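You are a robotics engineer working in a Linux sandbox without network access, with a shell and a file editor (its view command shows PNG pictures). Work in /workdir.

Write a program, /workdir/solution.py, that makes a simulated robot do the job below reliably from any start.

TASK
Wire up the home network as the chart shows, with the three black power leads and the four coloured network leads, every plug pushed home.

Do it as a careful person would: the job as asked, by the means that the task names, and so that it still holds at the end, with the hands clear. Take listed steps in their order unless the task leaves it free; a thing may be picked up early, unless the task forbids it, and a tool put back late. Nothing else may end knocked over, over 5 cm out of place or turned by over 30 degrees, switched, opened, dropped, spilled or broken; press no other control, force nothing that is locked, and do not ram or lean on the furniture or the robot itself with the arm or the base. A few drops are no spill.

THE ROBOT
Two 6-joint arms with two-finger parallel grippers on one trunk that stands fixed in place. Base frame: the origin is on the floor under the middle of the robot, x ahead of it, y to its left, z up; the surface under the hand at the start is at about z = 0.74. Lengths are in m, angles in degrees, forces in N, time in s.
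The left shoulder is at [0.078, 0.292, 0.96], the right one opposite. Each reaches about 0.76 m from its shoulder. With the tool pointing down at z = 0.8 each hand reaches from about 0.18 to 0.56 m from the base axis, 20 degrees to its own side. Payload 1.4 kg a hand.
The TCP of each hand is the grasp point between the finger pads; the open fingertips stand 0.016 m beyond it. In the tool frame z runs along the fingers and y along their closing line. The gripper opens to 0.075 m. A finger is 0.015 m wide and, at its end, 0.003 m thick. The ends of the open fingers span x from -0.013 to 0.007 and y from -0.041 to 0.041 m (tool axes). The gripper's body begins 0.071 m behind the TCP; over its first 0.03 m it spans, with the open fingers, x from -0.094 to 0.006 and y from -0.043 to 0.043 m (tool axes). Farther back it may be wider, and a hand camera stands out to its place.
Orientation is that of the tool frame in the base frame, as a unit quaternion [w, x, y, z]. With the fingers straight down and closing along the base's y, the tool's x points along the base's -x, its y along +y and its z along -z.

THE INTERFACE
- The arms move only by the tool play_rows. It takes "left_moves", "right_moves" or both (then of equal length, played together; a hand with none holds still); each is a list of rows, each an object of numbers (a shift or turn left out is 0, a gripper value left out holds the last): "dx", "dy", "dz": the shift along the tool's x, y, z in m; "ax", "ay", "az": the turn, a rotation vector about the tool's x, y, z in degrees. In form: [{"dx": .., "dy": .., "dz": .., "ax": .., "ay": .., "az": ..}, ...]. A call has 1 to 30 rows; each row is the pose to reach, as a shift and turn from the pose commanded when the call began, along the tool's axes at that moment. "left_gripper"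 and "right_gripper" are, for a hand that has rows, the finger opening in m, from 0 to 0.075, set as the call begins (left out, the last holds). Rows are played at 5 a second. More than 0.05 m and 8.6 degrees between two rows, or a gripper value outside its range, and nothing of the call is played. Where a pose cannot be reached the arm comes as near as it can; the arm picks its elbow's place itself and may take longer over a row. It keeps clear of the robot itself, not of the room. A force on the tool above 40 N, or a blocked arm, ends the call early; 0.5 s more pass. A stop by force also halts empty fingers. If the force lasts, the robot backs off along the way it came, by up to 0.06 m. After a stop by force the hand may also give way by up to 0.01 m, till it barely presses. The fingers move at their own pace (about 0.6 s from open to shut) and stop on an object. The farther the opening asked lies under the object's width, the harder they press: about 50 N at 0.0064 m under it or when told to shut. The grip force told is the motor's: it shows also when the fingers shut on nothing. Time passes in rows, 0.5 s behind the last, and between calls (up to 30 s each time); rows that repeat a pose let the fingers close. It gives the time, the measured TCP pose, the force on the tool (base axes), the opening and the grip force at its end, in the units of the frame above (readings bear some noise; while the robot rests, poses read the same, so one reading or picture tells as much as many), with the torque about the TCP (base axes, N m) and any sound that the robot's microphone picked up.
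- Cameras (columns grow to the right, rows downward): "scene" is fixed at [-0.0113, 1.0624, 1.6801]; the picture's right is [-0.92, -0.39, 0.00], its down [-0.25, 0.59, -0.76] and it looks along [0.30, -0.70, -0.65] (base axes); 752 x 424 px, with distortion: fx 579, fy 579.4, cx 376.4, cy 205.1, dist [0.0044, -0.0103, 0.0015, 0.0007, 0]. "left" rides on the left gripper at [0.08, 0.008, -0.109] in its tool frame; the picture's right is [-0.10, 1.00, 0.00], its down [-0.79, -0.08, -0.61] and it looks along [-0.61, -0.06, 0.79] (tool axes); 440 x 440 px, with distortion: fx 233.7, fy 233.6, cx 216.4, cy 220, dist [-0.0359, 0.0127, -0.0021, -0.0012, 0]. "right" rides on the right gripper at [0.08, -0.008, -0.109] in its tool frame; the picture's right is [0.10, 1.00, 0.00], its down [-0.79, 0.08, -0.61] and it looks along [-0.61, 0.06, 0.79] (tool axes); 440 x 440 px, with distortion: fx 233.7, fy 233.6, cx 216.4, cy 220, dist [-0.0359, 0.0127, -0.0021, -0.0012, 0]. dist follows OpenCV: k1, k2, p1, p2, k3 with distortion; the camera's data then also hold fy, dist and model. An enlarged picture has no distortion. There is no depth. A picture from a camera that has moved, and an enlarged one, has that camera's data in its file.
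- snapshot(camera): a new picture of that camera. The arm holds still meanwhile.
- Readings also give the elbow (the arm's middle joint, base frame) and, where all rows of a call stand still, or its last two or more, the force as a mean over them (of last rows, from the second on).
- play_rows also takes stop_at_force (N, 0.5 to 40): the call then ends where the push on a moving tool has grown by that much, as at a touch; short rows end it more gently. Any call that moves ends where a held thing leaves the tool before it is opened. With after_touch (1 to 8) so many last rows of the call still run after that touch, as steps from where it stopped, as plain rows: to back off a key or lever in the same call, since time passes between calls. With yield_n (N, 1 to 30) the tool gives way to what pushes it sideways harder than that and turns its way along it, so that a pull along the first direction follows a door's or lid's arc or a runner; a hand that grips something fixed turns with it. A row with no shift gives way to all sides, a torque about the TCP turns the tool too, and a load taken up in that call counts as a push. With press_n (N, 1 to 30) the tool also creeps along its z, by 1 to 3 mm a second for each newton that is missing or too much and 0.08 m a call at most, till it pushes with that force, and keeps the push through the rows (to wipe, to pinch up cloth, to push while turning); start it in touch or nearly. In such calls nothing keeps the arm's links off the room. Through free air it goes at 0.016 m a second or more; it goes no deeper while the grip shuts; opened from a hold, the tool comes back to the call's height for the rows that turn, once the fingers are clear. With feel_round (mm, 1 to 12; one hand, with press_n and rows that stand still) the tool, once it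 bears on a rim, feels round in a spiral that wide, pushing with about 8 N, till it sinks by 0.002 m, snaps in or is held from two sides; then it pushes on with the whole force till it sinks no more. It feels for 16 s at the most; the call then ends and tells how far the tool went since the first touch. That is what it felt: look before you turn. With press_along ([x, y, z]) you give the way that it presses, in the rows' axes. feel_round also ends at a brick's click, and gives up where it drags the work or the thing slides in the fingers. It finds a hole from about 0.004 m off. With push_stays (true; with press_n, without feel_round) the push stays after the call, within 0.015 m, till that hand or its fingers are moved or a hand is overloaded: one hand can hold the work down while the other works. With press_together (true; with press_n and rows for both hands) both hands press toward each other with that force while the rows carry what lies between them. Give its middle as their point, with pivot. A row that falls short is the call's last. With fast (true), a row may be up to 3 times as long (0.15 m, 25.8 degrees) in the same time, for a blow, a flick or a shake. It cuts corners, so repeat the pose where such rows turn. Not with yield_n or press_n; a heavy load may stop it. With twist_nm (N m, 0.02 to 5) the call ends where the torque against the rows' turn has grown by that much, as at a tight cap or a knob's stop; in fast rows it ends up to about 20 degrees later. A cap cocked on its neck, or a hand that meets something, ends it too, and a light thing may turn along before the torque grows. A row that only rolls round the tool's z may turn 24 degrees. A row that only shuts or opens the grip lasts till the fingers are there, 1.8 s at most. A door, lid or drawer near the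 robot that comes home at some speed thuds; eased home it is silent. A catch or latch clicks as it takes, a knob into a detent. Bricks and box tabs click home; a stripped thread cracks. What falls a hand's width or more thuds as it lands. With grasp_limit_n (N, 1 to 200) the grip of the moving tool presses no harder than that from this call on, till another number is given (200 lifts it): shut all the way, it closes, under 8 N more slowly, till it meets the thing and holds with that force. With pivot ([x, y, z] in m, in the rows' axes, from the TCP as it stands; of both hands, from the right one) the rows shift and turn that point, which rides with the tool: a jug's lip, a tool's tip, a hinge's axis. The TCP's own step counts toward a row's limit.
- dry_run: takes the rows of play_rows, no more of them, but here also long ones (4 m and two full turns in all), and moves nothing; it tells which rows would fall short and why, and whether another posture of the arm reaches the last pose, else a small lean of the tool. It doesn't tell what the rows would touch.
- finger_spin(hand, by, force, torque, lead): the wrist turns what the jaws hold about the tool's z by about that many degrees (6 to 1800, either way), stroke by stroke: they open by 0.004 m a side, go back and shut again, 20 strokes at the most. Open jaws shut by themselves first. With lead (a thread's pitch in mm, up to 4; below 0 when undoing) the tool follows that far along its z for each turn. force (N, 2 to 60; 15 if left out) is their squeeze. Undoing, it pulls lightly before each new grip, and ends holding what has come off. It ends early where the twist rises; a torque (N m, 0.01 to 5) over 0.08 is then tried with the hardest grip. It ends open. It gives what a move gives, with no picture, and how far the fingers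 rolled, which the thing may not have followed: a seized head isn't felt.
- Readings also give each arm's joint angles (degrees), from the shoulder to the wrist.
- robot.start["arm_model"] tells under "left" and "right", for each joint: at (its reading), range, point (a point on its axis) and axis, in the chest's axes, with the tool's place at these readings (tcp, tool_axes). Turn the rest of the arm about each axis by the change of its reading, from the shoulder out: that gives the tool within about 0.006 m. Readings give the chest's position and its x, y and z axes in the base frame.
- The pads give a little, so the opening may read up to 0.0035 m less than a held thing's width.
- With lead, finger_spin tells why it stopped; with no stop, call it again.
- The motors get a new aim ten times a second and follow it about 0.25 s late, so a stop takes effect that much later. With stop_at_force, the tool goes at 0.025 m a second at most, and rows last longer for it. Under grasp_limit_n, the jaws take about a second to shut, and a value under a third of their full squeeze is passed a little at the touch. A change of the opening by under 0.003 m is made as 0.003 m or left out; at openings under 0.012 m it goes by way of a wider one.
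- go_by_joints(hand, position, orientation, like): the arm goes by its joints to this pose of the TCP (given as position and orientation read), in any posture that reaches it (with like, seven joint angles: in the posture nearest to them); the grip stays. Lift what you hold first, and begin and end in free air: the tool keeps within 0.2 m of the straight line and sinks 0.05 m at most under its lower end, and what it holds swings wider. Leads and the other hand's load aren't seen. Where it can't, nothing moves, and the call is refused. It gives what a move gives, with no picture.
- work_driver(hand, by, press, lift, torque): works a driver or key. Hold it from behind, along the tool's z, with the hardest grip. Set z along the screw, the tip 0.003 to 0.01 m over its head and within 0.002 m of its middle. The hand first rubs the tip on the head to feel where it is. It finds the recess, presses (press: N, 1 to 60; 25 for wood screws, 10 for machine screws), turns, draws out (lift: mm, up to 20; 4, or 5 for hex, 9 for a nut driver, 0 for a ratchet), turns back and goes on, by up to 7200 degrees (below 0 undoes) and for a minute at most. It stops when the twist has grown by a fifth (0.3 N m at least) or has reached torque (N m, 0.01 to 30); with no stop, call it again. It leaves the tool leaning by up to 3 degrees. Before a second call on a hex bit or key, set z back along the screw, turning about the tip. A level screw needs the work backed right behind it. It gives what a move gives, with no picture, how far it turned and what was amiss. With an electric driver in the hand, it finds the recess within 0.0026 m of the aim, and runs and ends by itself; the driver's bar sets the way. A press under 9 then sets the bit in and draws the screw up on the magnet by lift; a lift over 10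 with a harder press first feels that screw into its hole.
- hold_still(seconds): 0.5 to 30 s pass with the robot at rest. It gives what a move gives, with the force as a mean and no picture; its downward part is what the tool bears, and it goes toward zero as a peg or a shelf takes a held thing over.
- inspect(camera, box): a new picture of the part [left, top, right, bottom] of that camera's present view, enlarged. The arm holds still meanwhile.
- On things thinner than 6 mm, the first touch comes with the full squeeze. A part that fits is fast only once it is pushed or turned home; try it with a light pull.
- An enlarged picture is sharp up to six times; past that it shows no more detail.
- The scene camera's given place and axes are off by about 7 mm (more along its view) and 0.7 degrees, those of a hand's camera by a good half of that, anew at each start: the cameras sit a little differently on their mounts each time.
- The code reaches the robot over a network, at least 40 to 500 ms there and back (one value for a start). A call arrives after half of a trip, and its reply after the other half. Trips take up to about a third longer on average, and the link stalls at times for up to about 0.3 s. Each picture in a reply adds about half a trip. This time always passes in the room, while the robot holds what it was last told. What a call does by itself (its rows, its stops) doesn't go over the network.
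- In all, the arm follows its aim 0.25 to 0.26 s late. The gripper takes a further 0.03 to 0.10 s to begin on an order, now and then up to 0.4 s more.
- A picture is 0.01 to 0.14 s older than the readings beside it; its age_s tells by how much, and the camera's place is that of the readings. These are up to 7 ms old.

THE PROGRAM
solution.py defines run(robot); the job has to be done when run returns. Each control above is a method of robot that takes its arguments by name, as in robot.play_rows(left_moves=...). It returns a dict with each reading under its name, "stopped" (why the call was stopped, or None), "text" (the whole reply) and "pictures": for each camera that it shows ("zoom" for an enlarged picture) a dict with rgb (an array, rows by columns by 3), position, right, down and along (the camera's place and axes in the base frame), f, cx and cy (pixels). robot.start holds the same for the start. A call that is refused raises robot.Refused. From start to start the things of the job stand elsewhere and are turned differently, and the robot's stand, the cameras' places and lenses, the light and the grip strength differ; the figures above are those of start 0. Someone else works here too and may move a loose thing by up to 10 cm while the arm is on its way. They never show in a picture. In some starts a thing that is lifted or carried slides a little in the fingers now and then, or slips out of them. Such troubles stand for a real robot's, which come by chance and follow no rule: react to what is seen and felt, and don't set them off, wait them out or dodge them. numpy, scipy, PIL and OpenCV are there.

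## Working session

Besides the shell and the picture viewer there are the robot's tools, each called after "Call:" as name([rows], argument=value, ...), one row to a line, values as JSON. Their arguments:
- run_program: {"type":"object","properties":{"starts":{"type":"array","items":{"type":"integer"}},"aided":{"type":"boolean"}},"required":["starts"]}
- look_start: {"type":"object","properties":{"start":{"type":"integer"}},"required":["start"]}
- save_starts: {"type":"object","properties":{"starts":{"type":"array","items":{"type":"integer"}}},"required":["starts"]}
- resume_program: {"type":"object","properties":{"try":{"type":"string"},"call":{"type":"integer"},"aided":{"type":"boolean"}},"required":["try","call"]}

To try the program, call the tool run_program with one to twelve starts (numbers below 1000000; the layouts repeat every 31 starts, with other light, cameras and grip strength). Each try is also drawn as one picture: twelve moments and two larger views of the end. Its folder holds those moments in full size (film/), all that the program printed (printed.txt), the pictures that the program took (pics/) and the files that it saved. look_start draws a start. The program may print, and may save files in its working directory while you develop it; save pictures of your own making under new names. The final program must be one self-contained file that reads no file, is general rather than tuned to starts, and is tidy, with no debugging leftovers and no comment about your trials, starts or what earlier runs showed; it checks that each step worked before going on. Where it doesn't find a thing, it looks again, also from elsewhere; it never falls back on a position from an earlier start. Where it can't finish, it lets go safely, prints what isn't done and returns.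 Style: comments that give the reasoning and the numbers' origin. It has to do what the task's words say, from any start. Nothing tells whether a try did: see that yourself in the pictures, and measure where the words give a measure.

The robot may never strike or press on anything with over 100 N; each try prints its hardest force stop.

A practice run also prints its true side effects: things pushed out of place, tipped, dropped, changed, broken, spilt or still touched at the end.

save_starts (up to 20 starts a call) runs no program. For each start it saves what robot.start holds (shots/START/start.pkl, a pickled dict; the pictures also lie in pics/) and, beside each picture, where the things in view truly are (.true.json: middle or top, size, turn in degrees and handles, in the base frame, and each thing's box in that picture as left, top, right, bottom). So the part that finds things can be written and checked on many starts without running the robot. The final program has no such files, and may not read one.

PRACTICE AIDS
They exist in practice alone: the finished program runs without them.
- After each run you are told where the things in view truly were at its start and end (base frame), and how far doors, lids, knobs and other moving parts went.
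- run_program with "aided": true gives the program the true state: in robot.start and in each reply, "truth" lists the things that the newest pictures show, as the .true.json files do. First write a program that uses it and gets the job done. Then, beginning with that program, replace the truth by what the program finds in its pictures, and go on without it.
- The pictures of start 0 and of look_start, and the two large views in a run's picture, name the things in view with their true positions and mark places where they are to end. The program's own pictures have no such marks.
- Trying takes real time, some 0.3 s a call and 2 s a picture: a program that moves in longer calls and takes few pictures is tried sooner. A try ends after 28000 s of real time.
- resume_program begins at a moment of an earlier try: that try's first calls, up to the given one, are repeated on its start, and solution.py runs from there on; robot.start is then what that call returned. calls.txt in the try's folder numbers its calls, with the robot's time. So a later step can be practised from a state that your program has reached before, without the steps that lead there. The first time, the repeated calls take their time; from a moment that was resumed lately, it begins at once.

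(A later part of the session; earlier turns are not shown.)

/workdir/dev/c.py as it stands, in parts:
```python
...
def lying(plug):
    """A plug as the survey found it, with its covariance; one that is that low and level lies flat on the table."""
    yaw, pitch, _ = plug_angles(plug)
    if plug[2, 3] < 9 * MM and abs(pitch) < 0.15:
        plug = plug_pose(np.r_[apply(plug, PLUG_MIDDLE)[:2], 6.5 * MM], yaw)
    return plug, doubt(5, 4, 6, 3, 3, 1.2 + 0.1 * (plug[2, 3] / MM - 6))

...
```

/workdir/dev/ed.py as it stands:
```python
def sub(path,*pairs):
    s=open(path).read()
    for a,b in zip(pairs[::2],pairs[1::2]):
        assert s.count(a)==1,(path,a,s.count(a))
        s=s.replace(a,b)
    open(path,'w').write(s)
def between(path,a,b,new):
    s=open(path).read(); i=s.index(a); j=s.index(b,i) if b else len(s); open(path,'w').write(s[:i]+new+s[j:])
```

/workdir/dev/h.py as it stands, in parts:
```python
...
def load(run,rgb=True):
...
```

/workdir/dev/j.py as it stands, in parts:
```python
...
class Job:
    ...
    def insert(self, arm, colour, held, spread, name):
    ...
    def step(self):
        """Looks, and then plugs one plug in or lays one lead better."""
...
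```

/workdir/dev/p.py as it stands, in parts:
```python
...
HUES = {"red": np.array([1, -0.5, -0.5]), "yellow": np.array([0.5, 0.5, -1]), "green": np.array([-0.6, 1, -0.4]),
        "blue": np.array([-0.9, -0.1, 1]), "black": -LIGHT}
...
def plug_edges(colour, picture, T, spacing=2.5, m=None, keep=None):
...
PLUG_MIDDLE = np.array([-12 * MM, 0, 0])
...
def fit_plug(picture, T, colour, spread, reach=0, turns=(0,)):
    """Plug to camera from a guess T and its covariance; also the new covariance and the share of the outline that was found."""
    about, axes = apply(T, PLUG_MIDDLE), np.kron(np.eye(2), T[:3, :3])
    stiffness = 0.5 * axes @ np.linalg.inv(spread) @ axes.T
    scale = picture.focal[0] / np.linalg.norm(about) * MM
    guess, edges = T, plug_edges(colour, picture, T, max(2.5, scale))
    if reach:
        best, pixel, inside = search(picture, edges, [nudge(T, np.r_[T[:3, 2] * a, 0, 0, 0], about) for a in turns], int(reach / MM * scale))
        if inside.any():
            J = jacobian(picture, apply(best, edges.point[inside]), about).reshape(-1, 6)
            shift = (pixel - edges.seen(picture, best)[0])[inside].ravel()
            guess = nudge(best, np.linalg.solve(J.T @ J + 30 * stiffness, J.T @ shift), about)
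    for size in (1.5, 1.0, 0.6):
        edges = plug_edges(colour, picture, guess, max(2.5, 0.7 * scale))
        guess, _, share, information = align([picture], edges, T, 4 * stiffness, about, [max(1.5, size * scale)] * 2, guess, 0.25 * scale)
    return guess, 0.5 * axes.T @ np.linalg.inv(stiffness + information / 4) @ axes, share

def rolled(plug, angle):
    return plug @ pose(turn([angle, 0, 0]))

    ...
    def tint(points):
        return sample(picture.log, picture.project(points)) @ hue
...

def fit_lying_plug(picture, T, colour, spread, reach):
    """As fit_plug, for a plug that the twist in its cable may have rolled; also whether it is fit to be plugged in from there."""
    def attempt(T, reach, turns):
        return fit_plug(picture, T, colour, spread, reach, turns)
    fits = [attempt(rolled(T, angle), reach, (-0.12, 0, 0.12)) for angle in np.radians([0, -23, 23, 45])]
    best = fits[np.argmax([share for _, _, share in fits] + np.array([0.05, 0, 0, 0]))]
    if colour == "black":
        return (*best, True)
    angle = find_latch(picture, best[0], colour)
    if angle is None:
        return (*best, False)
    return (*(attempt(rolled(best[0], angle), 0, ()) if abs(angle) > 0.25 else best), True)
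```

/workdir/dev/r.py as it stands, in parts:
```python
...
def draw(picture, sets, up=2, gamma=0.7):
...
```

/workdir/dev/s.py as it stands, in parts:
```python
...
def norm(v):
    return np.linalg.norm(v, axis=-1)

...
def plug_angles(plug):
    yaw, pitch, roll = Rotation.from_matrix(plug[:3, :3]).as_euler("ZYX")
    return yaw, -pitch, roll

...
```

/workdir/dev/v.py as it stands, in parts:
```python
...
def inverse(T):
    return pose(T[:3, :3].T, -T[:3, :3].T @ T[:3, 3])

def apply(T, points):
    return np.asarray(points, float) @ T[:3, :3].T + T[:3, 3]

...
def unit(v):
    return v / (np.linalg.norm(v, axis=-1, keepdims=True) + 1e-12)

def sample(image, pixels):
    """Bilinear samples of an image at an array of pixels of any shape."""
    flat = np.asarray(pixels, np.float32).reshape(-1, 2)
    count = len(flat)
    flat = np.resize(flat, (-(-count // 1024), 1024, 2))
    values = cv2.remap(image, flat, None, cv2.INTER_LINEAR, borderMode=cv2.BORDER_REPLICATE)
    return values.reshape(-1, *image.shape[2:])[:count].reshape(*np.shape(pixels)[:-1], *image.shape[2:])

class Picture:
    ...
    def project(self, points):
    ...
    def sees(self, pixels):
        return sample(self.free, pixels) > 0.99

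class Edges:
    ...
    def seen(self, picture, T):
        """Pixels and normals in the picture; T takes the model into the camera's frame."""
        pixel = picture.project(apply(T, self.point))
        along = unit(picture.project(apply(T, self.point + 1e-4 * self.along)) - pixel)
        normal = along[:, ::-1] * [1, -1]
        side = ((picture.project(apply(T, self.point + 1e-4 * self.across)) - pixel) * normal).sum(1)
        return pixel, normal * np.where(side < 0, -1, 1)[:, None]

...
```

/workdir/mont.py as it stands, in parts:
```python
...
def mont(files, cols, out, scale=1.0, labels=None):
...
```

```bash
cd /workdir/dev; python - <<'E'
from ed import *
sub('p.py','for a in turns], int(reach / MM * scale))','for a in turns], int(reach / MM * scale), 0.3)')
between('p.py','def fit_lying_plug','    if colour == "black":\n        return (*best','''def contrast(picture, T, colour):
    """The mean step in colour across a plug's outline; a black plug's shadow has the same shape, but a smaller step."""
    edges = plug_edges(colour, picture, T)
    pixel, normal = edges.seen(picture, T)
    steps = ((sample(picture.log, pixel + 2 * normal) - sample(picture.log, pixel - 2 * normal)) * edges.step).sum(1)
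    return np.mean(steps * edges.weight * picture.sees(pixel))

def fit_lying_plug(picture, T, colour, spread, reach):
    """As fit_plug, for a plug that the twist in its cable may have rolled; also whether it is fit to be plugged in from there."""
    def attempt(T, reach, turns):
        return fit_plug(picture, T, colour, spread, reach, turns)
    fits = [attempt(rolled(T, angle), reach, (-0.12, 0, 0.12)) for angle in np.radians([0, -23, 23, 45])]
    best = fits[np.argmax([contrast(picture, fit[0], colour) for fit in fits] * np.array([1.05, 1, 1, 1]))]
''')
E
cat > t28.py <<'E'
from d import *
import pickle,sys
sys.path.insert(0,'/workdir'); from mont import mont
ims=[];labs=[];sh=[];t=time.time()
for name,colour,guess,cam,z,old in pickle.load(open('/workdir/tmp/looks.pkl','rb')):
    if colour!='black': continue
    g,spread=lying(guess); T,_,share,_=fit_lying_plug(z,inverse(cam)@g,colour,spread,0.0075); new=cam@T; c=contrast(z,T,colour); sh.append((share,c))
    d=norm(apply(new,PLUG_MIDDLE)-apply(old,PLUG_MIDDLE))/MM
    if d>1.5 or share<0.55:
        To=inverse(cam)@old; im=draw(z,[(plug_edges(colour,z,To,7),To,(255,0,0)),(plug_edges(colour,z,T,4),T,(255,255,255))],1,0.6)[...,::-1].copy()
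        ims.append(im[70:370,110:330]); labs.append(f'{name} {share:.2f} r{np.degrees(plug_angles(new)[2]):.0f}')
print(len(ims),np.percentile(sh,[0,5,10,25,50],axis=0).T,time.time()-t); mont(ims[:28],7,'/workdir/tmp/a.png',0.9,labs)
E
rm -f ../tmp/a.png; python t28.py
```

```text
7 [[0.3  0.6  0.64 0.79 0.87]
 [0.25 0.35 0.41 0.52 0.6 ]] 33.447726011276245
```

View /workdir/tmp/a.png

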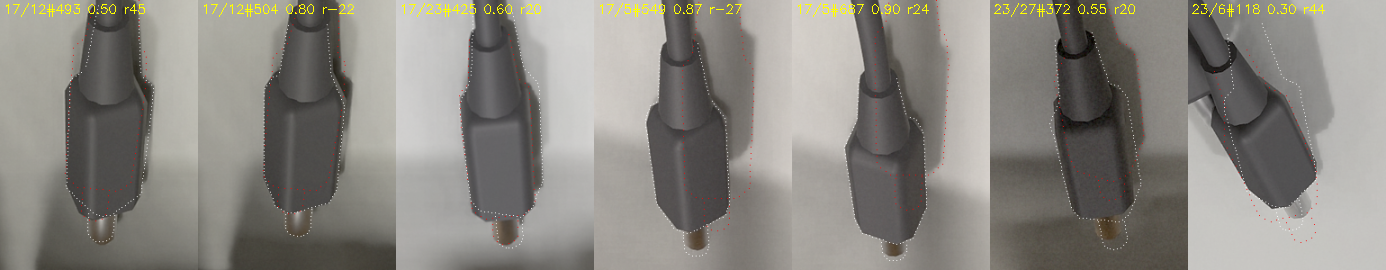

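```bash
cd /workdir/dev; cat > t29.py <<'E'
from d import *
import pickle,sys
def prof(z,T,colour):
    hue=unit(HUES[colour]-HUES[colour].mean()); tint=lambda pts: sample(z.log,z.project(pts))@hue
    side=2.4*MM*unit(np.cross(T[:3,0],T[:3,3])); xs=np.arange(-2,-8.1,-1); pts=MM*np.c_[xs,0*xs,7.0-0.3*xs]
    L=np.array([apply(rolled(T,a),pts) for a in np.radians(np.arange(-60,61,3))]); body=np.median(tint(apply(T,np.outer(np.linspace(-20,-8,7),[MM,0,0]))))
    return (np.minimum(tint(L+side),tint(L-side))-tint(L))/max(body,0.3)
def go(items):
    R=[]
    for colour,g,cam,z in items:
        g,spread=lying(g); T,_,share=fit_plug(z,inverse(cam)@g,colour,spread,0.0075,(-0.12,0,0.12)); p=prof(z,T,colour)
        R.append(np.r_[p.max(0),p[:,:4].mean(1).max(),p[:,2:5].mean(1).max(),p[:,3:5].mean(1).max(),share])
    return np.array(R)
A=go([(c,g,cam,z) for _,c,g,cam,z,_ in pickle.load(open('/workdir/tmp/looks.pkl','rb')) if c!='black'])
print(np.percentile(A,[0,2,5,10,50],axis=0)); print(A[np.argsort(A[:,-2])[:8]])
B=go([(c,g,cam,z) for f in ('020_start9','020_start18','018_start6','018_start0','018_start3') for _,c,g,cam,z in pickle.load(open(f'/workdir/runs/{f}/looks.pkl','rb'))])
print(B[np.argsort(B[:,-4])[:12]])
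E
python t29.py
```

```text
[[ 0.   -0.06 -0.03  0.01  0.02  0.02  0.02 -0.11 -0.03  0.01  0.25]
 [ 0.01 -0.    0.    0.02  0.14  0.17  0.18 -0.01  0.    0.1   0.58]
 [ 0.01  0.    0.    0.05  0.44  0.86  0.77  0.01  0.16  0.23  0.78]
 [ 0.01  0.    0.01  0.1   0.78  0.91  0.9   0.03  0.3   0.46  0.91]
 [ 0.02  0.01  0.03  0.37  0.95  0.97  0.97  0.1   0.45  0.66  0.96]]
[[ 0.01 -0.06  0.01  0.01  0.02  0.02  0.02 -0.11  0.    0.01  0.95]
 [ 0.02 -0.02 -0.03  0.02  0.16  0.16  0.17 -0.03 -0.03  0.09  0.65]
 [ 0.01  0.    0.01  0.06  0.13  0.17  0.21  0.    0.    0.09  0.25]
 [ 0.01  0.01 -0.    0.1   0.11  0.18  0.26 -0.    0.01  0.11  0.59]
 [ 0.01  0.    0.    0.02  0.29  0.98  1.01  0.01  0.1   0.15  0.97]
 [ 0.2   0.18  0.09  0.17  0.18  0.18  0.12  0.05  0.1   0.15  0.58]
 [ 0.02  0.01  0.    0.03  0.5   0.98  0.99  0.01  0.18  0.27  0.95]
 [ 0.03  0.    0.    0.04  0.51  0.98  0.98  0.01  0.18  0.27  0.95]]
[[-0.05  0.05  0.03  0.03  0.03  0.02  0.03 -0.04  0.01  0.02  0.78]
 [ 0.03  0.    0.01  0.    0.01  0.02  0.   -0.04  0.01  0.01  0.75]
 [-0.07  0.05  0.05  0.04  0.05  0.03  0.05 -0.02  0.04  0.05  1.  ]
 [ 0.03  0.02  0.03  0.01  0.02  0.02  0.02  0.    0.01  0.01  0.99]
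 [ 0.03  0.02  0.02  0.02  0.03  0.02  0.03  0.01  0.02  0.02  0.95]
 [ 0.03  0.04  0.02  0.03  0.02  0.04  0.03  0.01  0.02  0.03  0.96]
 [ 0.05  0.02  0.02  0.03  0.01  0.03  0.04  0.02  0.02  0.02  0.98]
 [ 0.03  0.03  0.03  0.04  0.04  0.03  0.04  0.03  0.03  0.04  0.61]
 [ 0.02  0.92  0.96  0.95  0.95  0.95  0.92  0.71  0.95  0.95  0.97]
 [ 0.24  0.9   0.92  0.89  0.9   0.91  0.88  0.73  0.9   0.9   0.97]
 [ 0.27  0.9   0.9   0.91  0.91  0.91  0.86  0.74  0.91  0.91  0.96]
 [ 0.22  0.92  0.93  0.92  0.89  0.9   0.88  0.75  0.91  0.9   0.97]]
```

```bash
cd /workdir; ls; ls dev; wc -l dev/{v,r,p,k,s,c,j,d}.py
```

```text
__pycache__
dev
mont.py
old
pics
runs
shots
solution.py
start0
tmp
__pycache__
ba.py
c.py
d.py
e1.py
e2.py
e3.py
e4.py
e5.py
e6.py
e7.py
e8.py
e9.py
ed.py
fingerfit.py
g.py
h.py
j.py
j_old.py
k.py
p.py
r.py
r_old.py
rackfit.py
resume.json
s.py
t1.py
t10.py
t11.py
t12.py
t13.py
t14.py
t15.py
t16.py
t17.py
t18.py
t19.py
t2.py
t20.py
t21.py
t22.py
t23.py
t24.py
t25.py
t26.py
t27.py
t28.py
t29.py
t3.py
t4.py
t5.py
t6.py
t7.py
t8.py
t9.py
v.py
  197 dev/v.py
  124 dev/r.py
  121 dev/p.py
  286 dev/k.py
  241 dev/s.py
  120 dev/c.py
  546 dev/j.py
   60 dev/d.py
 1695 total
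```

```bash
cd /workdir/dev; cat v.py r.py
```

```text
import numpy as np, cv2
from scipy.spatial.transform import Rotation

MM = 0.001

def pose(rotation=np.eye(3), position=(0, 0, 0)):
    T = np.eye(4)
    T[:3, :3], T[:3, 3] = rotation, position
    return T

def inverse(T):
    return pose(T[:3, :3].T, -T[:3, :3].T @ T[:3, 3])

def apply(T, points):
    return np.asarray(points, float) @ T[:3, :3].T + T[:3, 3]

def turn(vector):
    return cv2.Rodrigues(np.asarray(vector, float))[0]

def turn_of(rotation):
    return Rotation.from_matrix(rotation).as_rotvec()

def unit(v):
    return v / (np.linalg.norm(v, axis=-1, keepdims=True) + 1e-12)

def sample(image, pixels):
    """Bilinear samples of an image at an array of pixels of any shape."""
    flat = np.asarray(pixels, np.float32).reshape(-1, 2)
    count = len(flat)
    flat = np.resize(flat, (-(-count // 1024), 1024, 2))
    values = cv2.remap(image, flat, None, cv2.INTER_LINEAR, borderMode=cv2.BORDER_REPLICATE)
    return values.reshape(-1, *image.shape[2:])[:count].reshape(*np.shape(pixels)[:-1], *image.shape[2:])

class Picture:
    def __init__(self, data):
        self.rgb = np.asarray(data["rgb"])
        self.focal = np.array([data["f"], data.get("fy", data["f"])], float)
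        self.centre = np.array([data["cx"], data["cy"]], float)
        self.dist = np.array(data.get("dist", np.zeros(5)), float)
        axes = np.array([data["right"], data["down"], data["along"]], float).T
        self.reported = pose(Rotation.from_matrix(axes).as_matrix(), data["position"])
        self.smooth = cv2.GaussianBlur(self.rgb.astype(np.float32) + 12, (0, 0), 0.7)
        self.log = np.log(self.smooth)
        self.free = np.ones(self.rgb.shape[:2], np.float32)
        self.free[:2] = self.free[-2:] = self.free[:, :2] = self.free[:, -2:] = 0

    def __getstate__(self):  #DEV
        return {k: (v.astype(np.uint8) if k == "free" else v) for k, v in self.__dict__.items() if k not in ("smooth", "log", "shares", "blind")}  #DEV
    def __setstate__(self, state):  #DEV
        self.__dict__.update(state); self.free = self.free.astype(np.float32)  #DEV
        self.smooth = cv2.GaussianBlur(self.rgb.astype(np.float32) + 12, (0, 0), 0.7); self.log = np.log(self.smooth)  #DEV

    def project(self, points):
        depth = np.maximum(points[..., 2], 0.01)
        x, y = points[..., 0] / depth, points[..., 1] / depth
        k1, k2, p1, p2, _ = self.dist
        r2 = np.minimum(x * x + y * y, 4)
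        radial = 1 + k1 * r2 + k2 * r2 * r2
        return np.stack([x * radial + 2 * p1 * x * y + p2 * (r2 + 2 * x * x),
                         y * radial + 2 * p2 * x * y + p1 * (r2 + 2 * y * y)], -1) * self.focal + self.centre

    def rays(self, pixels):
        flat = ((np.asarray(pixels, float) - self.centre) / self.focal).reshape(-1, 1, 2)
        flat = cv2.undistortPoints(flat, np.eye(3), self.dist).reshape(-1, 2)
        return np.c_[flat, np.ones(len(flat))]

    def sees(self, pixels):
        return sample(self.free, pixels) > 0.99

class Edges:
    """Short bits of outline: a point, the edge's direction, the way across it and the step in log colour that way."""
    def __init__(self, table=np.zeros((0, 13))):
        self.table = table
        self.point, self.along, self.across, self.step, self.weight = table[:, :3], table[:, 3:6], table[:, 6:9], table[:, 9:12], table[:, 12]
    def __add__(self, other): return Edges(np.vstack([self.table, other.table]))
    def __getitem__(self, which): return Edges(self.table[which])
    def __len__(self): return len(self.table)
    @staticmethod
    def of(point, along, across, step, weight=1.0):
        table = np.zeros((len(point), 13))
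        table[:, :3], table[:, 3:6], table[:, 6:9], table[:, 9:12], table[:, 12] = point, along, across, step, weight
        return Edges(table)
    @staticmethod
    def line(a, b, across, step, spacing, weight=1.0):
        a, b = np.array(a, float), np.array(b, float)
        n = max(1, round(np.linalg.norm(b - a) / spacing))
        return Edges.of(a + np.outer((np.arange(n) + 0.5) / n, b - a), unit(b - a), across, step, weight)
    def seen(self, picture, T):
        """Pixels and normals in the picture; T takes the model into the camera's frame."""
        pixel = picture.project(apply(T, self.point))
        along = unit(picture.project(apply(T, self.point + 1e-4 * self.along)) - pixel)
        normal = along[:, ::-1] * [1, -1]
        side = ((picture.project(apply(T, self.point + 1e-4 * self.across)) - pixel) * normal).sum(1)
        return pixel, normal * np.where(side < 0, -1, 1)[:, None]

def find_edges(picture, pixel, normal, step, reach):
    """For each edge, the offset along its normal of the best colour step within reach, and that step's strength."""
    offsets = np.arange(-np.ceil(reach) - 2.5, np.ceil(reach) + 2.6, 0.5)
    along = normal[:, ::-1] * [1, -1]
    grid = pixel[:, None, None] + offsets[None, :, None, None] * normal[:, None, None] + np.arange(-1, 2)[None, None, :, None] * along[:, None, None]
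    profile = sample(picture.smooth, grid).mean(2)
    rise, level, offsets = profile[:, 2:] - profile[:, :-2], profile[:, 1:-1], offsets[1:-1]
    slope = np.einsum("nkc,nc->nk", rise / level, step)
    peak = np.zeros_like(slope)
    peak[:, 3:-3] = (slope * (slope >= np.roll(slope, 1, 1)) * (slope > np.roll(slope, -1, 1)) * (slope > 0))[:, 3:-3]
    rows = np.arange(len(slope))
    best = np.clip(np.argmax(peak * np.exp(-0.5 * (offsets / reach) ** 2), 1), 3, len(offsets) - 4)
    strength = peak[rows, best]
    # A relative step peaks on the dark side of a blurred edge, so the place is taken from the plain step.
    plain = np.einsum("nkc,nc->nk", rise, step / level[rows, best])
    best = best - 2 + np.argmax(plain[rows[:, None], best[:, None] + np.arange(-2, 3)], 1)
    l, m, r = (plain[rows, best + k] for k in (-1, 0, 1))
    return offsets[best] + np.clip(0.25 * (r - l) / np.maximum(2 * m - l - r, 1e-6), -0.5, 0.5), strength

LIGHT = np.ones(3) / 3
WOOD = np.array([0.8, 0, -0.8])

def nudge(T, twist, about):
    """T after a small turn (first three) about a point of the camera's frame and a shift (last three)."""
    R = turn(twist[:3])
    return pose(R, about - R @ about + twist[3:]) @ T

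def twist_between(T, start, about):
    change = T @ inverse(start)
    return np.r_[turn_of(change[:3, :3]), apply(change, about) - about]

def search(picture, edges, poses, reach, faint=0.04):
    """The best of the poses, each also tried shifted over the picture by up to reach pixels."""
    kinds, kind = np.unique(np.round(np.abs(unit(edges.step)), 1), axis=0, return_inverse=True)
    maps = {}
    def response(k, sign, sector):
        if (k, sign, sector) not in maps:
            first = np.flatnonzero(kind == k)[0]
            step = edges.step[first] * signs[first] * sign
            channel = picture.log @ step.astype(np.float32)
            dy, dx = np.gradient(channel)
            a = sector * np.pi / 8
            across, along = dx * np.cos(a) + dy * np.sin(a), dx * np.sin(a) - dy * np.cos(a)
            value = across / (np.hypot(across, 1.5 * along) + faint) * picture.free
            maps[k, sign, sector] = np.pad(cv2.GaussianBlur(value.astype(np.float32), (0, 0), 0.8), 2 * reach)
        return maps[k, sign, sector]
    signs = np.sign(edges.step[:, 0] + 1e-9)
    best = (-np.inf,)
    height, width = picture.free.shape
    for T in poses:
        pixel, normal = edges.seen(picture, T)
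        sector = np.round(np.arctan2(normal[:, 1], normal[:, 0]) * 8 / np.pi).astype(int)
        sector = (sector + 8 * (signs < 0)) % 16
        score = np.zeros((2 * reach + 1, 2 * reach + 1), np.float32)
        corner = np.round(pixel).astype(int) + reach
        inside = (corner >= 0).all(1) & (corner < [width + 2 * reach, height + 2 * reach]).all(1)
        for i in np.flatnonzero(inside):
            x, y = corner[i]
            score += edges.weight[i] * response(kind[i], 1, sector[i])[y:y + 2 * reach + 1, x:x + 2 * reach + 1]
        _, top, _, where = cv2.minMaxLoc(score)
        if top > best[0]:
            best = (top, T, np.array(where) - reach, pixel, inside)
    _, T, shift, pixel, inside = best
    return T, pixel + shift, inside

def jacobian(picture, points, about):
    """How the pixels of points (camera frame) move with a twist about a point."""
    base = picture.project(points)
    moves = [np.cross(axis, points - about) for axis in np.eye(3)] + list(np.eye(3))
    return np.stack([(picture.project(points + 1e-5 * m) - base) / 1e-5 for m in moves], -1)

def align(pictures, edges, T, stiffness, about, reaches, guess=None, swell=0.0):
    """Pose (model to camera) at which the edges lie on colour steps. stiffness is the 6x6 prior on the twist from T.
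    swell (pixels) is how much thicker or thinner than the model blur may make the whole outline look."""
    start, twist = T, np.zeros(6) if guess is None else twist_between(guess, T, about)
    for reach in reaches:
        T = nudge(start, twist, about)
        rows, offsets, weights, tried = [], [], [], 0
        for picture in pictures:
            pixel, normal = edges.seen(picture, T)
            ok = picture.sees(pixel)
            if ok.any():
                offset, strength = find_edges(picture, pixel[ok], normal[ok], edges.step[ok], reach)
                rows.append(np.einsum("nk,nkj->nj", normal[ok], jacobian(picture, apply(T, edges.point[ok]), about + twist[3:])))
                offsets.append(offset)
                weights.append(edges.weight[ok] * np.clip(strength / 0.03 - 1, 0, 1))
                tried += edges.weight[ok].sum()
        if not rows:
            return T, 0, 0, np.zeros((6, 6))
        J, offset, weight = np.vstack(rows), np.concatenate(offsets), np.concatenate(weights)
        misfit = offset
        for scale in (reach / 1.5, reach / 3, reach / 3, reach / 4):
            w = weight / (1 + (misfit / scale) ** 2) ** 2
            common = w * swell ** 2 / (0.5 + w.sum() * swell ** 2)
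            weighted = J.T * w - np.outer(J.T @ w, common)
            information = weighted @ J
            step = np.linalg.solve(information + stiffness, weighted @ offset - stiffness @ twist)
            misfit = offset - J @ step
            misfit = misfit - common @ misfit
        twist = twist + step
    hits = (weight * (abs(misfit) < 0.5 * reach)).sum()
    return nudge(start, twist, about), hits, hits / tried, information
from v import *

PORTS = dict(zip(["modem LAN", "modem 9V", "router 12V", "router WAN", "router LAN1", "router LAN2", "backup 9V", "backup 12V", "backup 5V",
                  "switch 5V", "switch 1", "switch 2", "switch 3", "wall STUDY", "wall LOFT"],
                 MM * np.array([313, 273, 212, 172, 132, 90, 35, -3, -41, -98, -136, -174, -212, -271, -313])))
PORT_Z, BOARD_Z, TOP_Z, BOARD_Y, BOARD_X = 45 * MM, 26.6 * MM, 70 * MM, 360 * MM, 5.5 * MM
WHITE, BLACK, NAVY, BROWN = (0.3, 0), (-1.2, 0), (-0.8, -0.6), (-0.5, 0.8)
DEVICES = {"modem": (338, 244, WHITE), "router": (234, 68, BLACK), "backup": (58, -64, WHITE), "switch": (-74, -236, NAVY), "wall": (-246, -338, WHITE)}

def port_edges(name):
    y, dark = PORTS[name], DEVICES[name.split()[0]][2] != WHITE
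    edges, middle = Edges(), np.array([0, y, PORT_Z])
    for grow, step in ([(-0.25 * MM, LIGHT), (1.05 * MM, -LIGHT)] if dark else [(0, LIGHT)]):
        if name.endswith("V"):
            a = np.arange(12) * np.pi / 6
            out = np.c_[0 * a, np.cos(a), np.sin(a)]
            edges += Edges.of(middle + out * (3.15 * MM + grow), np.cross(out, [1, 0, 0]), out, step)
        else:
            for out, half, run in (([0, 1, 0], 6.4, [0, 0, 3.5]), ([0, 0, 1], 4.5, [0, 5, 0])):
                for side in (-1, 1):
                    at = middle + side * np.array(out) * (half * MM + grow)
                    edges += Edges.line(at - MM * np.array(run), at + MM * np.array(run), side * np.array(out), step, 2.4 * MM)
    return edges

def frame_edges():
    edges = Edges.line([BOARD_X, -BOARD_Y, 0], [BOARD_X, BOARD_Y, 0], [0, 0, 1], WOOD, 6 * MM, 0.5)
    for side in (-1, 1):
        edges += Edges.line([BOARD_X, side * BOARD_Y, 2 * MM], [BOARD_X, side * BOARD_Y, 22 * MM], [0, -side, 0], WOOD, 4 * MM, 0.5)
    for left, right, look in DEVICES.values():
        a, b = (left - 4) * MM, (right + 4) * MM
        edges += Edges.line([2 * MM, a, BOARD_Z], [2 * MM, b, BOARD_Z], [0, 0, -1], WOOD, 6 * MM, 0.5)
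        edges += Edges.line([1.75 * MM, a, 68.3 * MM], [1.75 * MM, b, 68.3 * MM], [0, 0, 1], LIGHT, 6 * MM, 0.3)
    return edges

def rack_patches():
    points, looks = [], []
    for y in np.arange(-372, 373, 8.0):
        device = [look for left, right, look in DEVICES.values() if right < y < left]
        rows = [(-8, 0, WHITE)]
        if abs(y) < 357: rows += [(5, 6, BROWN), (5, 16, BROWN)]
        else: rows += [(0, 6, WHITE), (0, 18, WHITE)]
        if device: rows += [(0, 34, device[0]), (0, 53, device[0]), (10, 70, np.add(device[0], (0.3, 0))), (40, 70, np.add(device[0], (0.3, 0)))]
        points += [(x, y, z) for x, z, _ in rows]
        looks += [look for _, _, look in rows]
    return np.array(points) * MM, np.array(looks, float)

def rack_likeness(picture, poses, stride=1):
    points, looks = (a[::stride] for a in rack_patches())
    image = np.dstack([picture.log @ LIGHT.astype(np.float32), picture.log[..., 0] - picture.log[..., 2], picture.free])
    values = sample(image, picture.project((np.einsum("nij,mj->nmi", poses[:, :3, :3], points) + poses[:, None, :3, 3]).astype(np.float32)))
    seen = (values[..., 2:] > 0.99).astype(np.float32)
    count = seen.sum(1, keepdims=True) + 1e-6
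    a, b = ((v - (v * seen).sum(1, keepdims=True) / count) * seen for v in (values[..., :2], looks[None].astype(np.float32)))
    a, b = a * np.float32([1, 1.5]), b * np.float32([1, 1.5])
    return (a * b).sum((1, 2)) / np.sqrt((a * a).sum((1, 2)) * (b * b).sum((1, 2)) + 1e-6) * (count[:, 0, 0] / len(points)) ** 0.25

def locate_rack(picture, T, spread, about, seed):
    """The pose (rack to camera) that looks most like the picture, among random twists from T with that covariance."""
    rng, root = np.random.default_rng(seed), np.linalg.cholesky(spread)
    def poses(x):
        twists, moves = x @ root.T, np.tile(np.eye(4), (len(x), 1, 1))
        moves[:, :3, :3] = Rotation.from_rotvec(twists[:, :3]).as_matrix()
        moves[:, :3, 3] = about - moves[:, :3, :3] @ about + twists[:, 3:]
        return moves @ T
    x = rng.normal(size=(5000, 6))
    for shrink in (0.3, 0.2, 0.12, 0.08, 0.05, 0.03, 0):
        score = rack_likeness(picture, poses(x), 3 if shrink > 0.15 else 1) - 0.002 * (x ** 2).sum(1)
        best = x[np.argsort(-score)[:25]]
        x = np.vstack([best, np.repeat(best, 25, 0) + shrink * rng.normal(size=(625, 6))])
    return poses(best[:1])[0]

FINGER_Z = MM * np.array([17.3, 15, 12, 6, 0, -8, -15, -25, -35, -45])
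FINGER_OUT = MM * np.array([2.4, 2.94, 3.49, 4.48, 5.52, 6.74, 8.61, 12.81, 16.82, 20.89])
FINGER_BACK = MM * np.array([6.0, 6.07, 6.1, 6.2, 6.3, 6.4, 6.5, 6.6, 6.7, 6.87])
FINGER_FRONT = MM * np.array([-5.2, -6.9, -9.45, -15, -19.8, -24.7, -29.1, -35.9, -50, -65])
PAD = 0.38 * MM

def finger_edges(gap):
    edges = Edges()
    for side in (-1, 1):
        outer = np.c_[FINGER_BACK, side * (gap / 2 + PAD + FINGER_OUT), FINGER_Z]
        inner = np.c_[FINGER_FRONT, np.full(10, side * (gap / 2 + PAD)), FINGER_Z]
        for k in range(1, 9):
            edges += Edges.line(outer[k], outer[k + 1], [0, side, 0], LIGHT, 2.5 * MM)
            if k < 7 and gap > 0.04:
                edges += Edges.line(inner[k], inner[k + 1], [0, -side, 0], LIGHT, 3 * MM)
        edges += Edges.of(MM * np.array([[5.07, 0, 17.3]] * 2) + np.outer(gap / 2 + PAD + MM * np.array([1, 1.6]), [0, side, 0]), [0, 1, 0], [0, 0, 1], LIGHT, 2)
    return edges

def mask_hand(picture, mount, gap, margin):
    hidden = np.zeros(picture.free.shape, np.uint8)
    def fill(points):
        pixels = picture.project(apply(inverse(mount), points))
        cv2.fillConvexPoly(hidden, cv2.convexHull(np.round(np.clip(pixels, -3000, 3000)).astype(np.int32)), 1)
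    z, out, front = np.r_[FINGER_Z, -0.06], np.r_[FINGER_OUT, 0.027], np.r_[FINGER_FRONT, -0.09]
    for side in (-1, 1):
        rings = [[(x, side * (gap / 2 + PAD + y), h) for x in (0.0065, f) for y in (0, o)] for h, o, f in zip(z, out, front)]
        for a, b in zip(rings, rings[1:]):
            fill(np.array(a + b))
    fill(np.array([(x, y, h) for x in (0.008, -0.09) for y in (-0.06, 0.06) for h in (-0.055, -0.12)]))
    size = 2 * int(margin * picture.focal[0] / 0.14) + 1
    picture.free[cv2.dilate(hidden, cv2.getStructuringElement(cv2.MORPH_ELLIPSE, (size, size))) > 0] = 0

RACK = sum((port_edges(n) for n in PORTS), frame_edges())
def fit_rack(picture, T, wide=False, edges=RACK):
    about = apply(T, [0, np.clip(inverse(T)[1, 3], -0.3, 0.3), PORT_Z])
    scale = picture.focal[0] / 234
    tries = [nudge(T, np.r_[0, 0, r, about * k], about) for r in (np.arange(-3, 4) * 0.015 if wide else (-0.012, 0, 0.012)) for k in ((-0.06, -0.04, -0.02, 0, 0.02, 0.04, 0.06) if wide else (-0.02, 0, 0.02))]
    best, pixel, inside = search(picture, edges, tries, 22 if wide else 10)
    J = jacobian(picture, apply(best, edges.point[inside]), about).reshape(-1, 6)
    prior = np.diag([1 / 0.03 ** 2] * 3 + [1 / 0.01 ** 2] * 3)
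    shift = (pixel - edges.seen(picture, best)[0])[inside].ravel()
    best = nudge(best, np.linalg.solve(J.T @ J + 30 * prior, J.T @ shift), about)
    return align([picture], edges, T, 0.25 * prior, about, [3, 2.5, 2, 1.5, 1.5], guess=best)

def draw(picture, sets, up=2, gamma=0.7):
    im = cv2.resize((255 * (picture.rgb / 255.) ** gamma).astype(np.uint8), None, fx=up, fy=up, interpolation=cv2.INTER_CUBIC)
    for edges, T, colour in sets:
        px = edges.seen(picture, T)[0]
        for q, ok in zip(px, picture.sees(px)):
            x, y = np.round((q + .5) * up - .5).astype(int)
            if ok: im[y:y + 1 + (up > 1), x:x + 1 + (up > 1)] = colour
    return im
```

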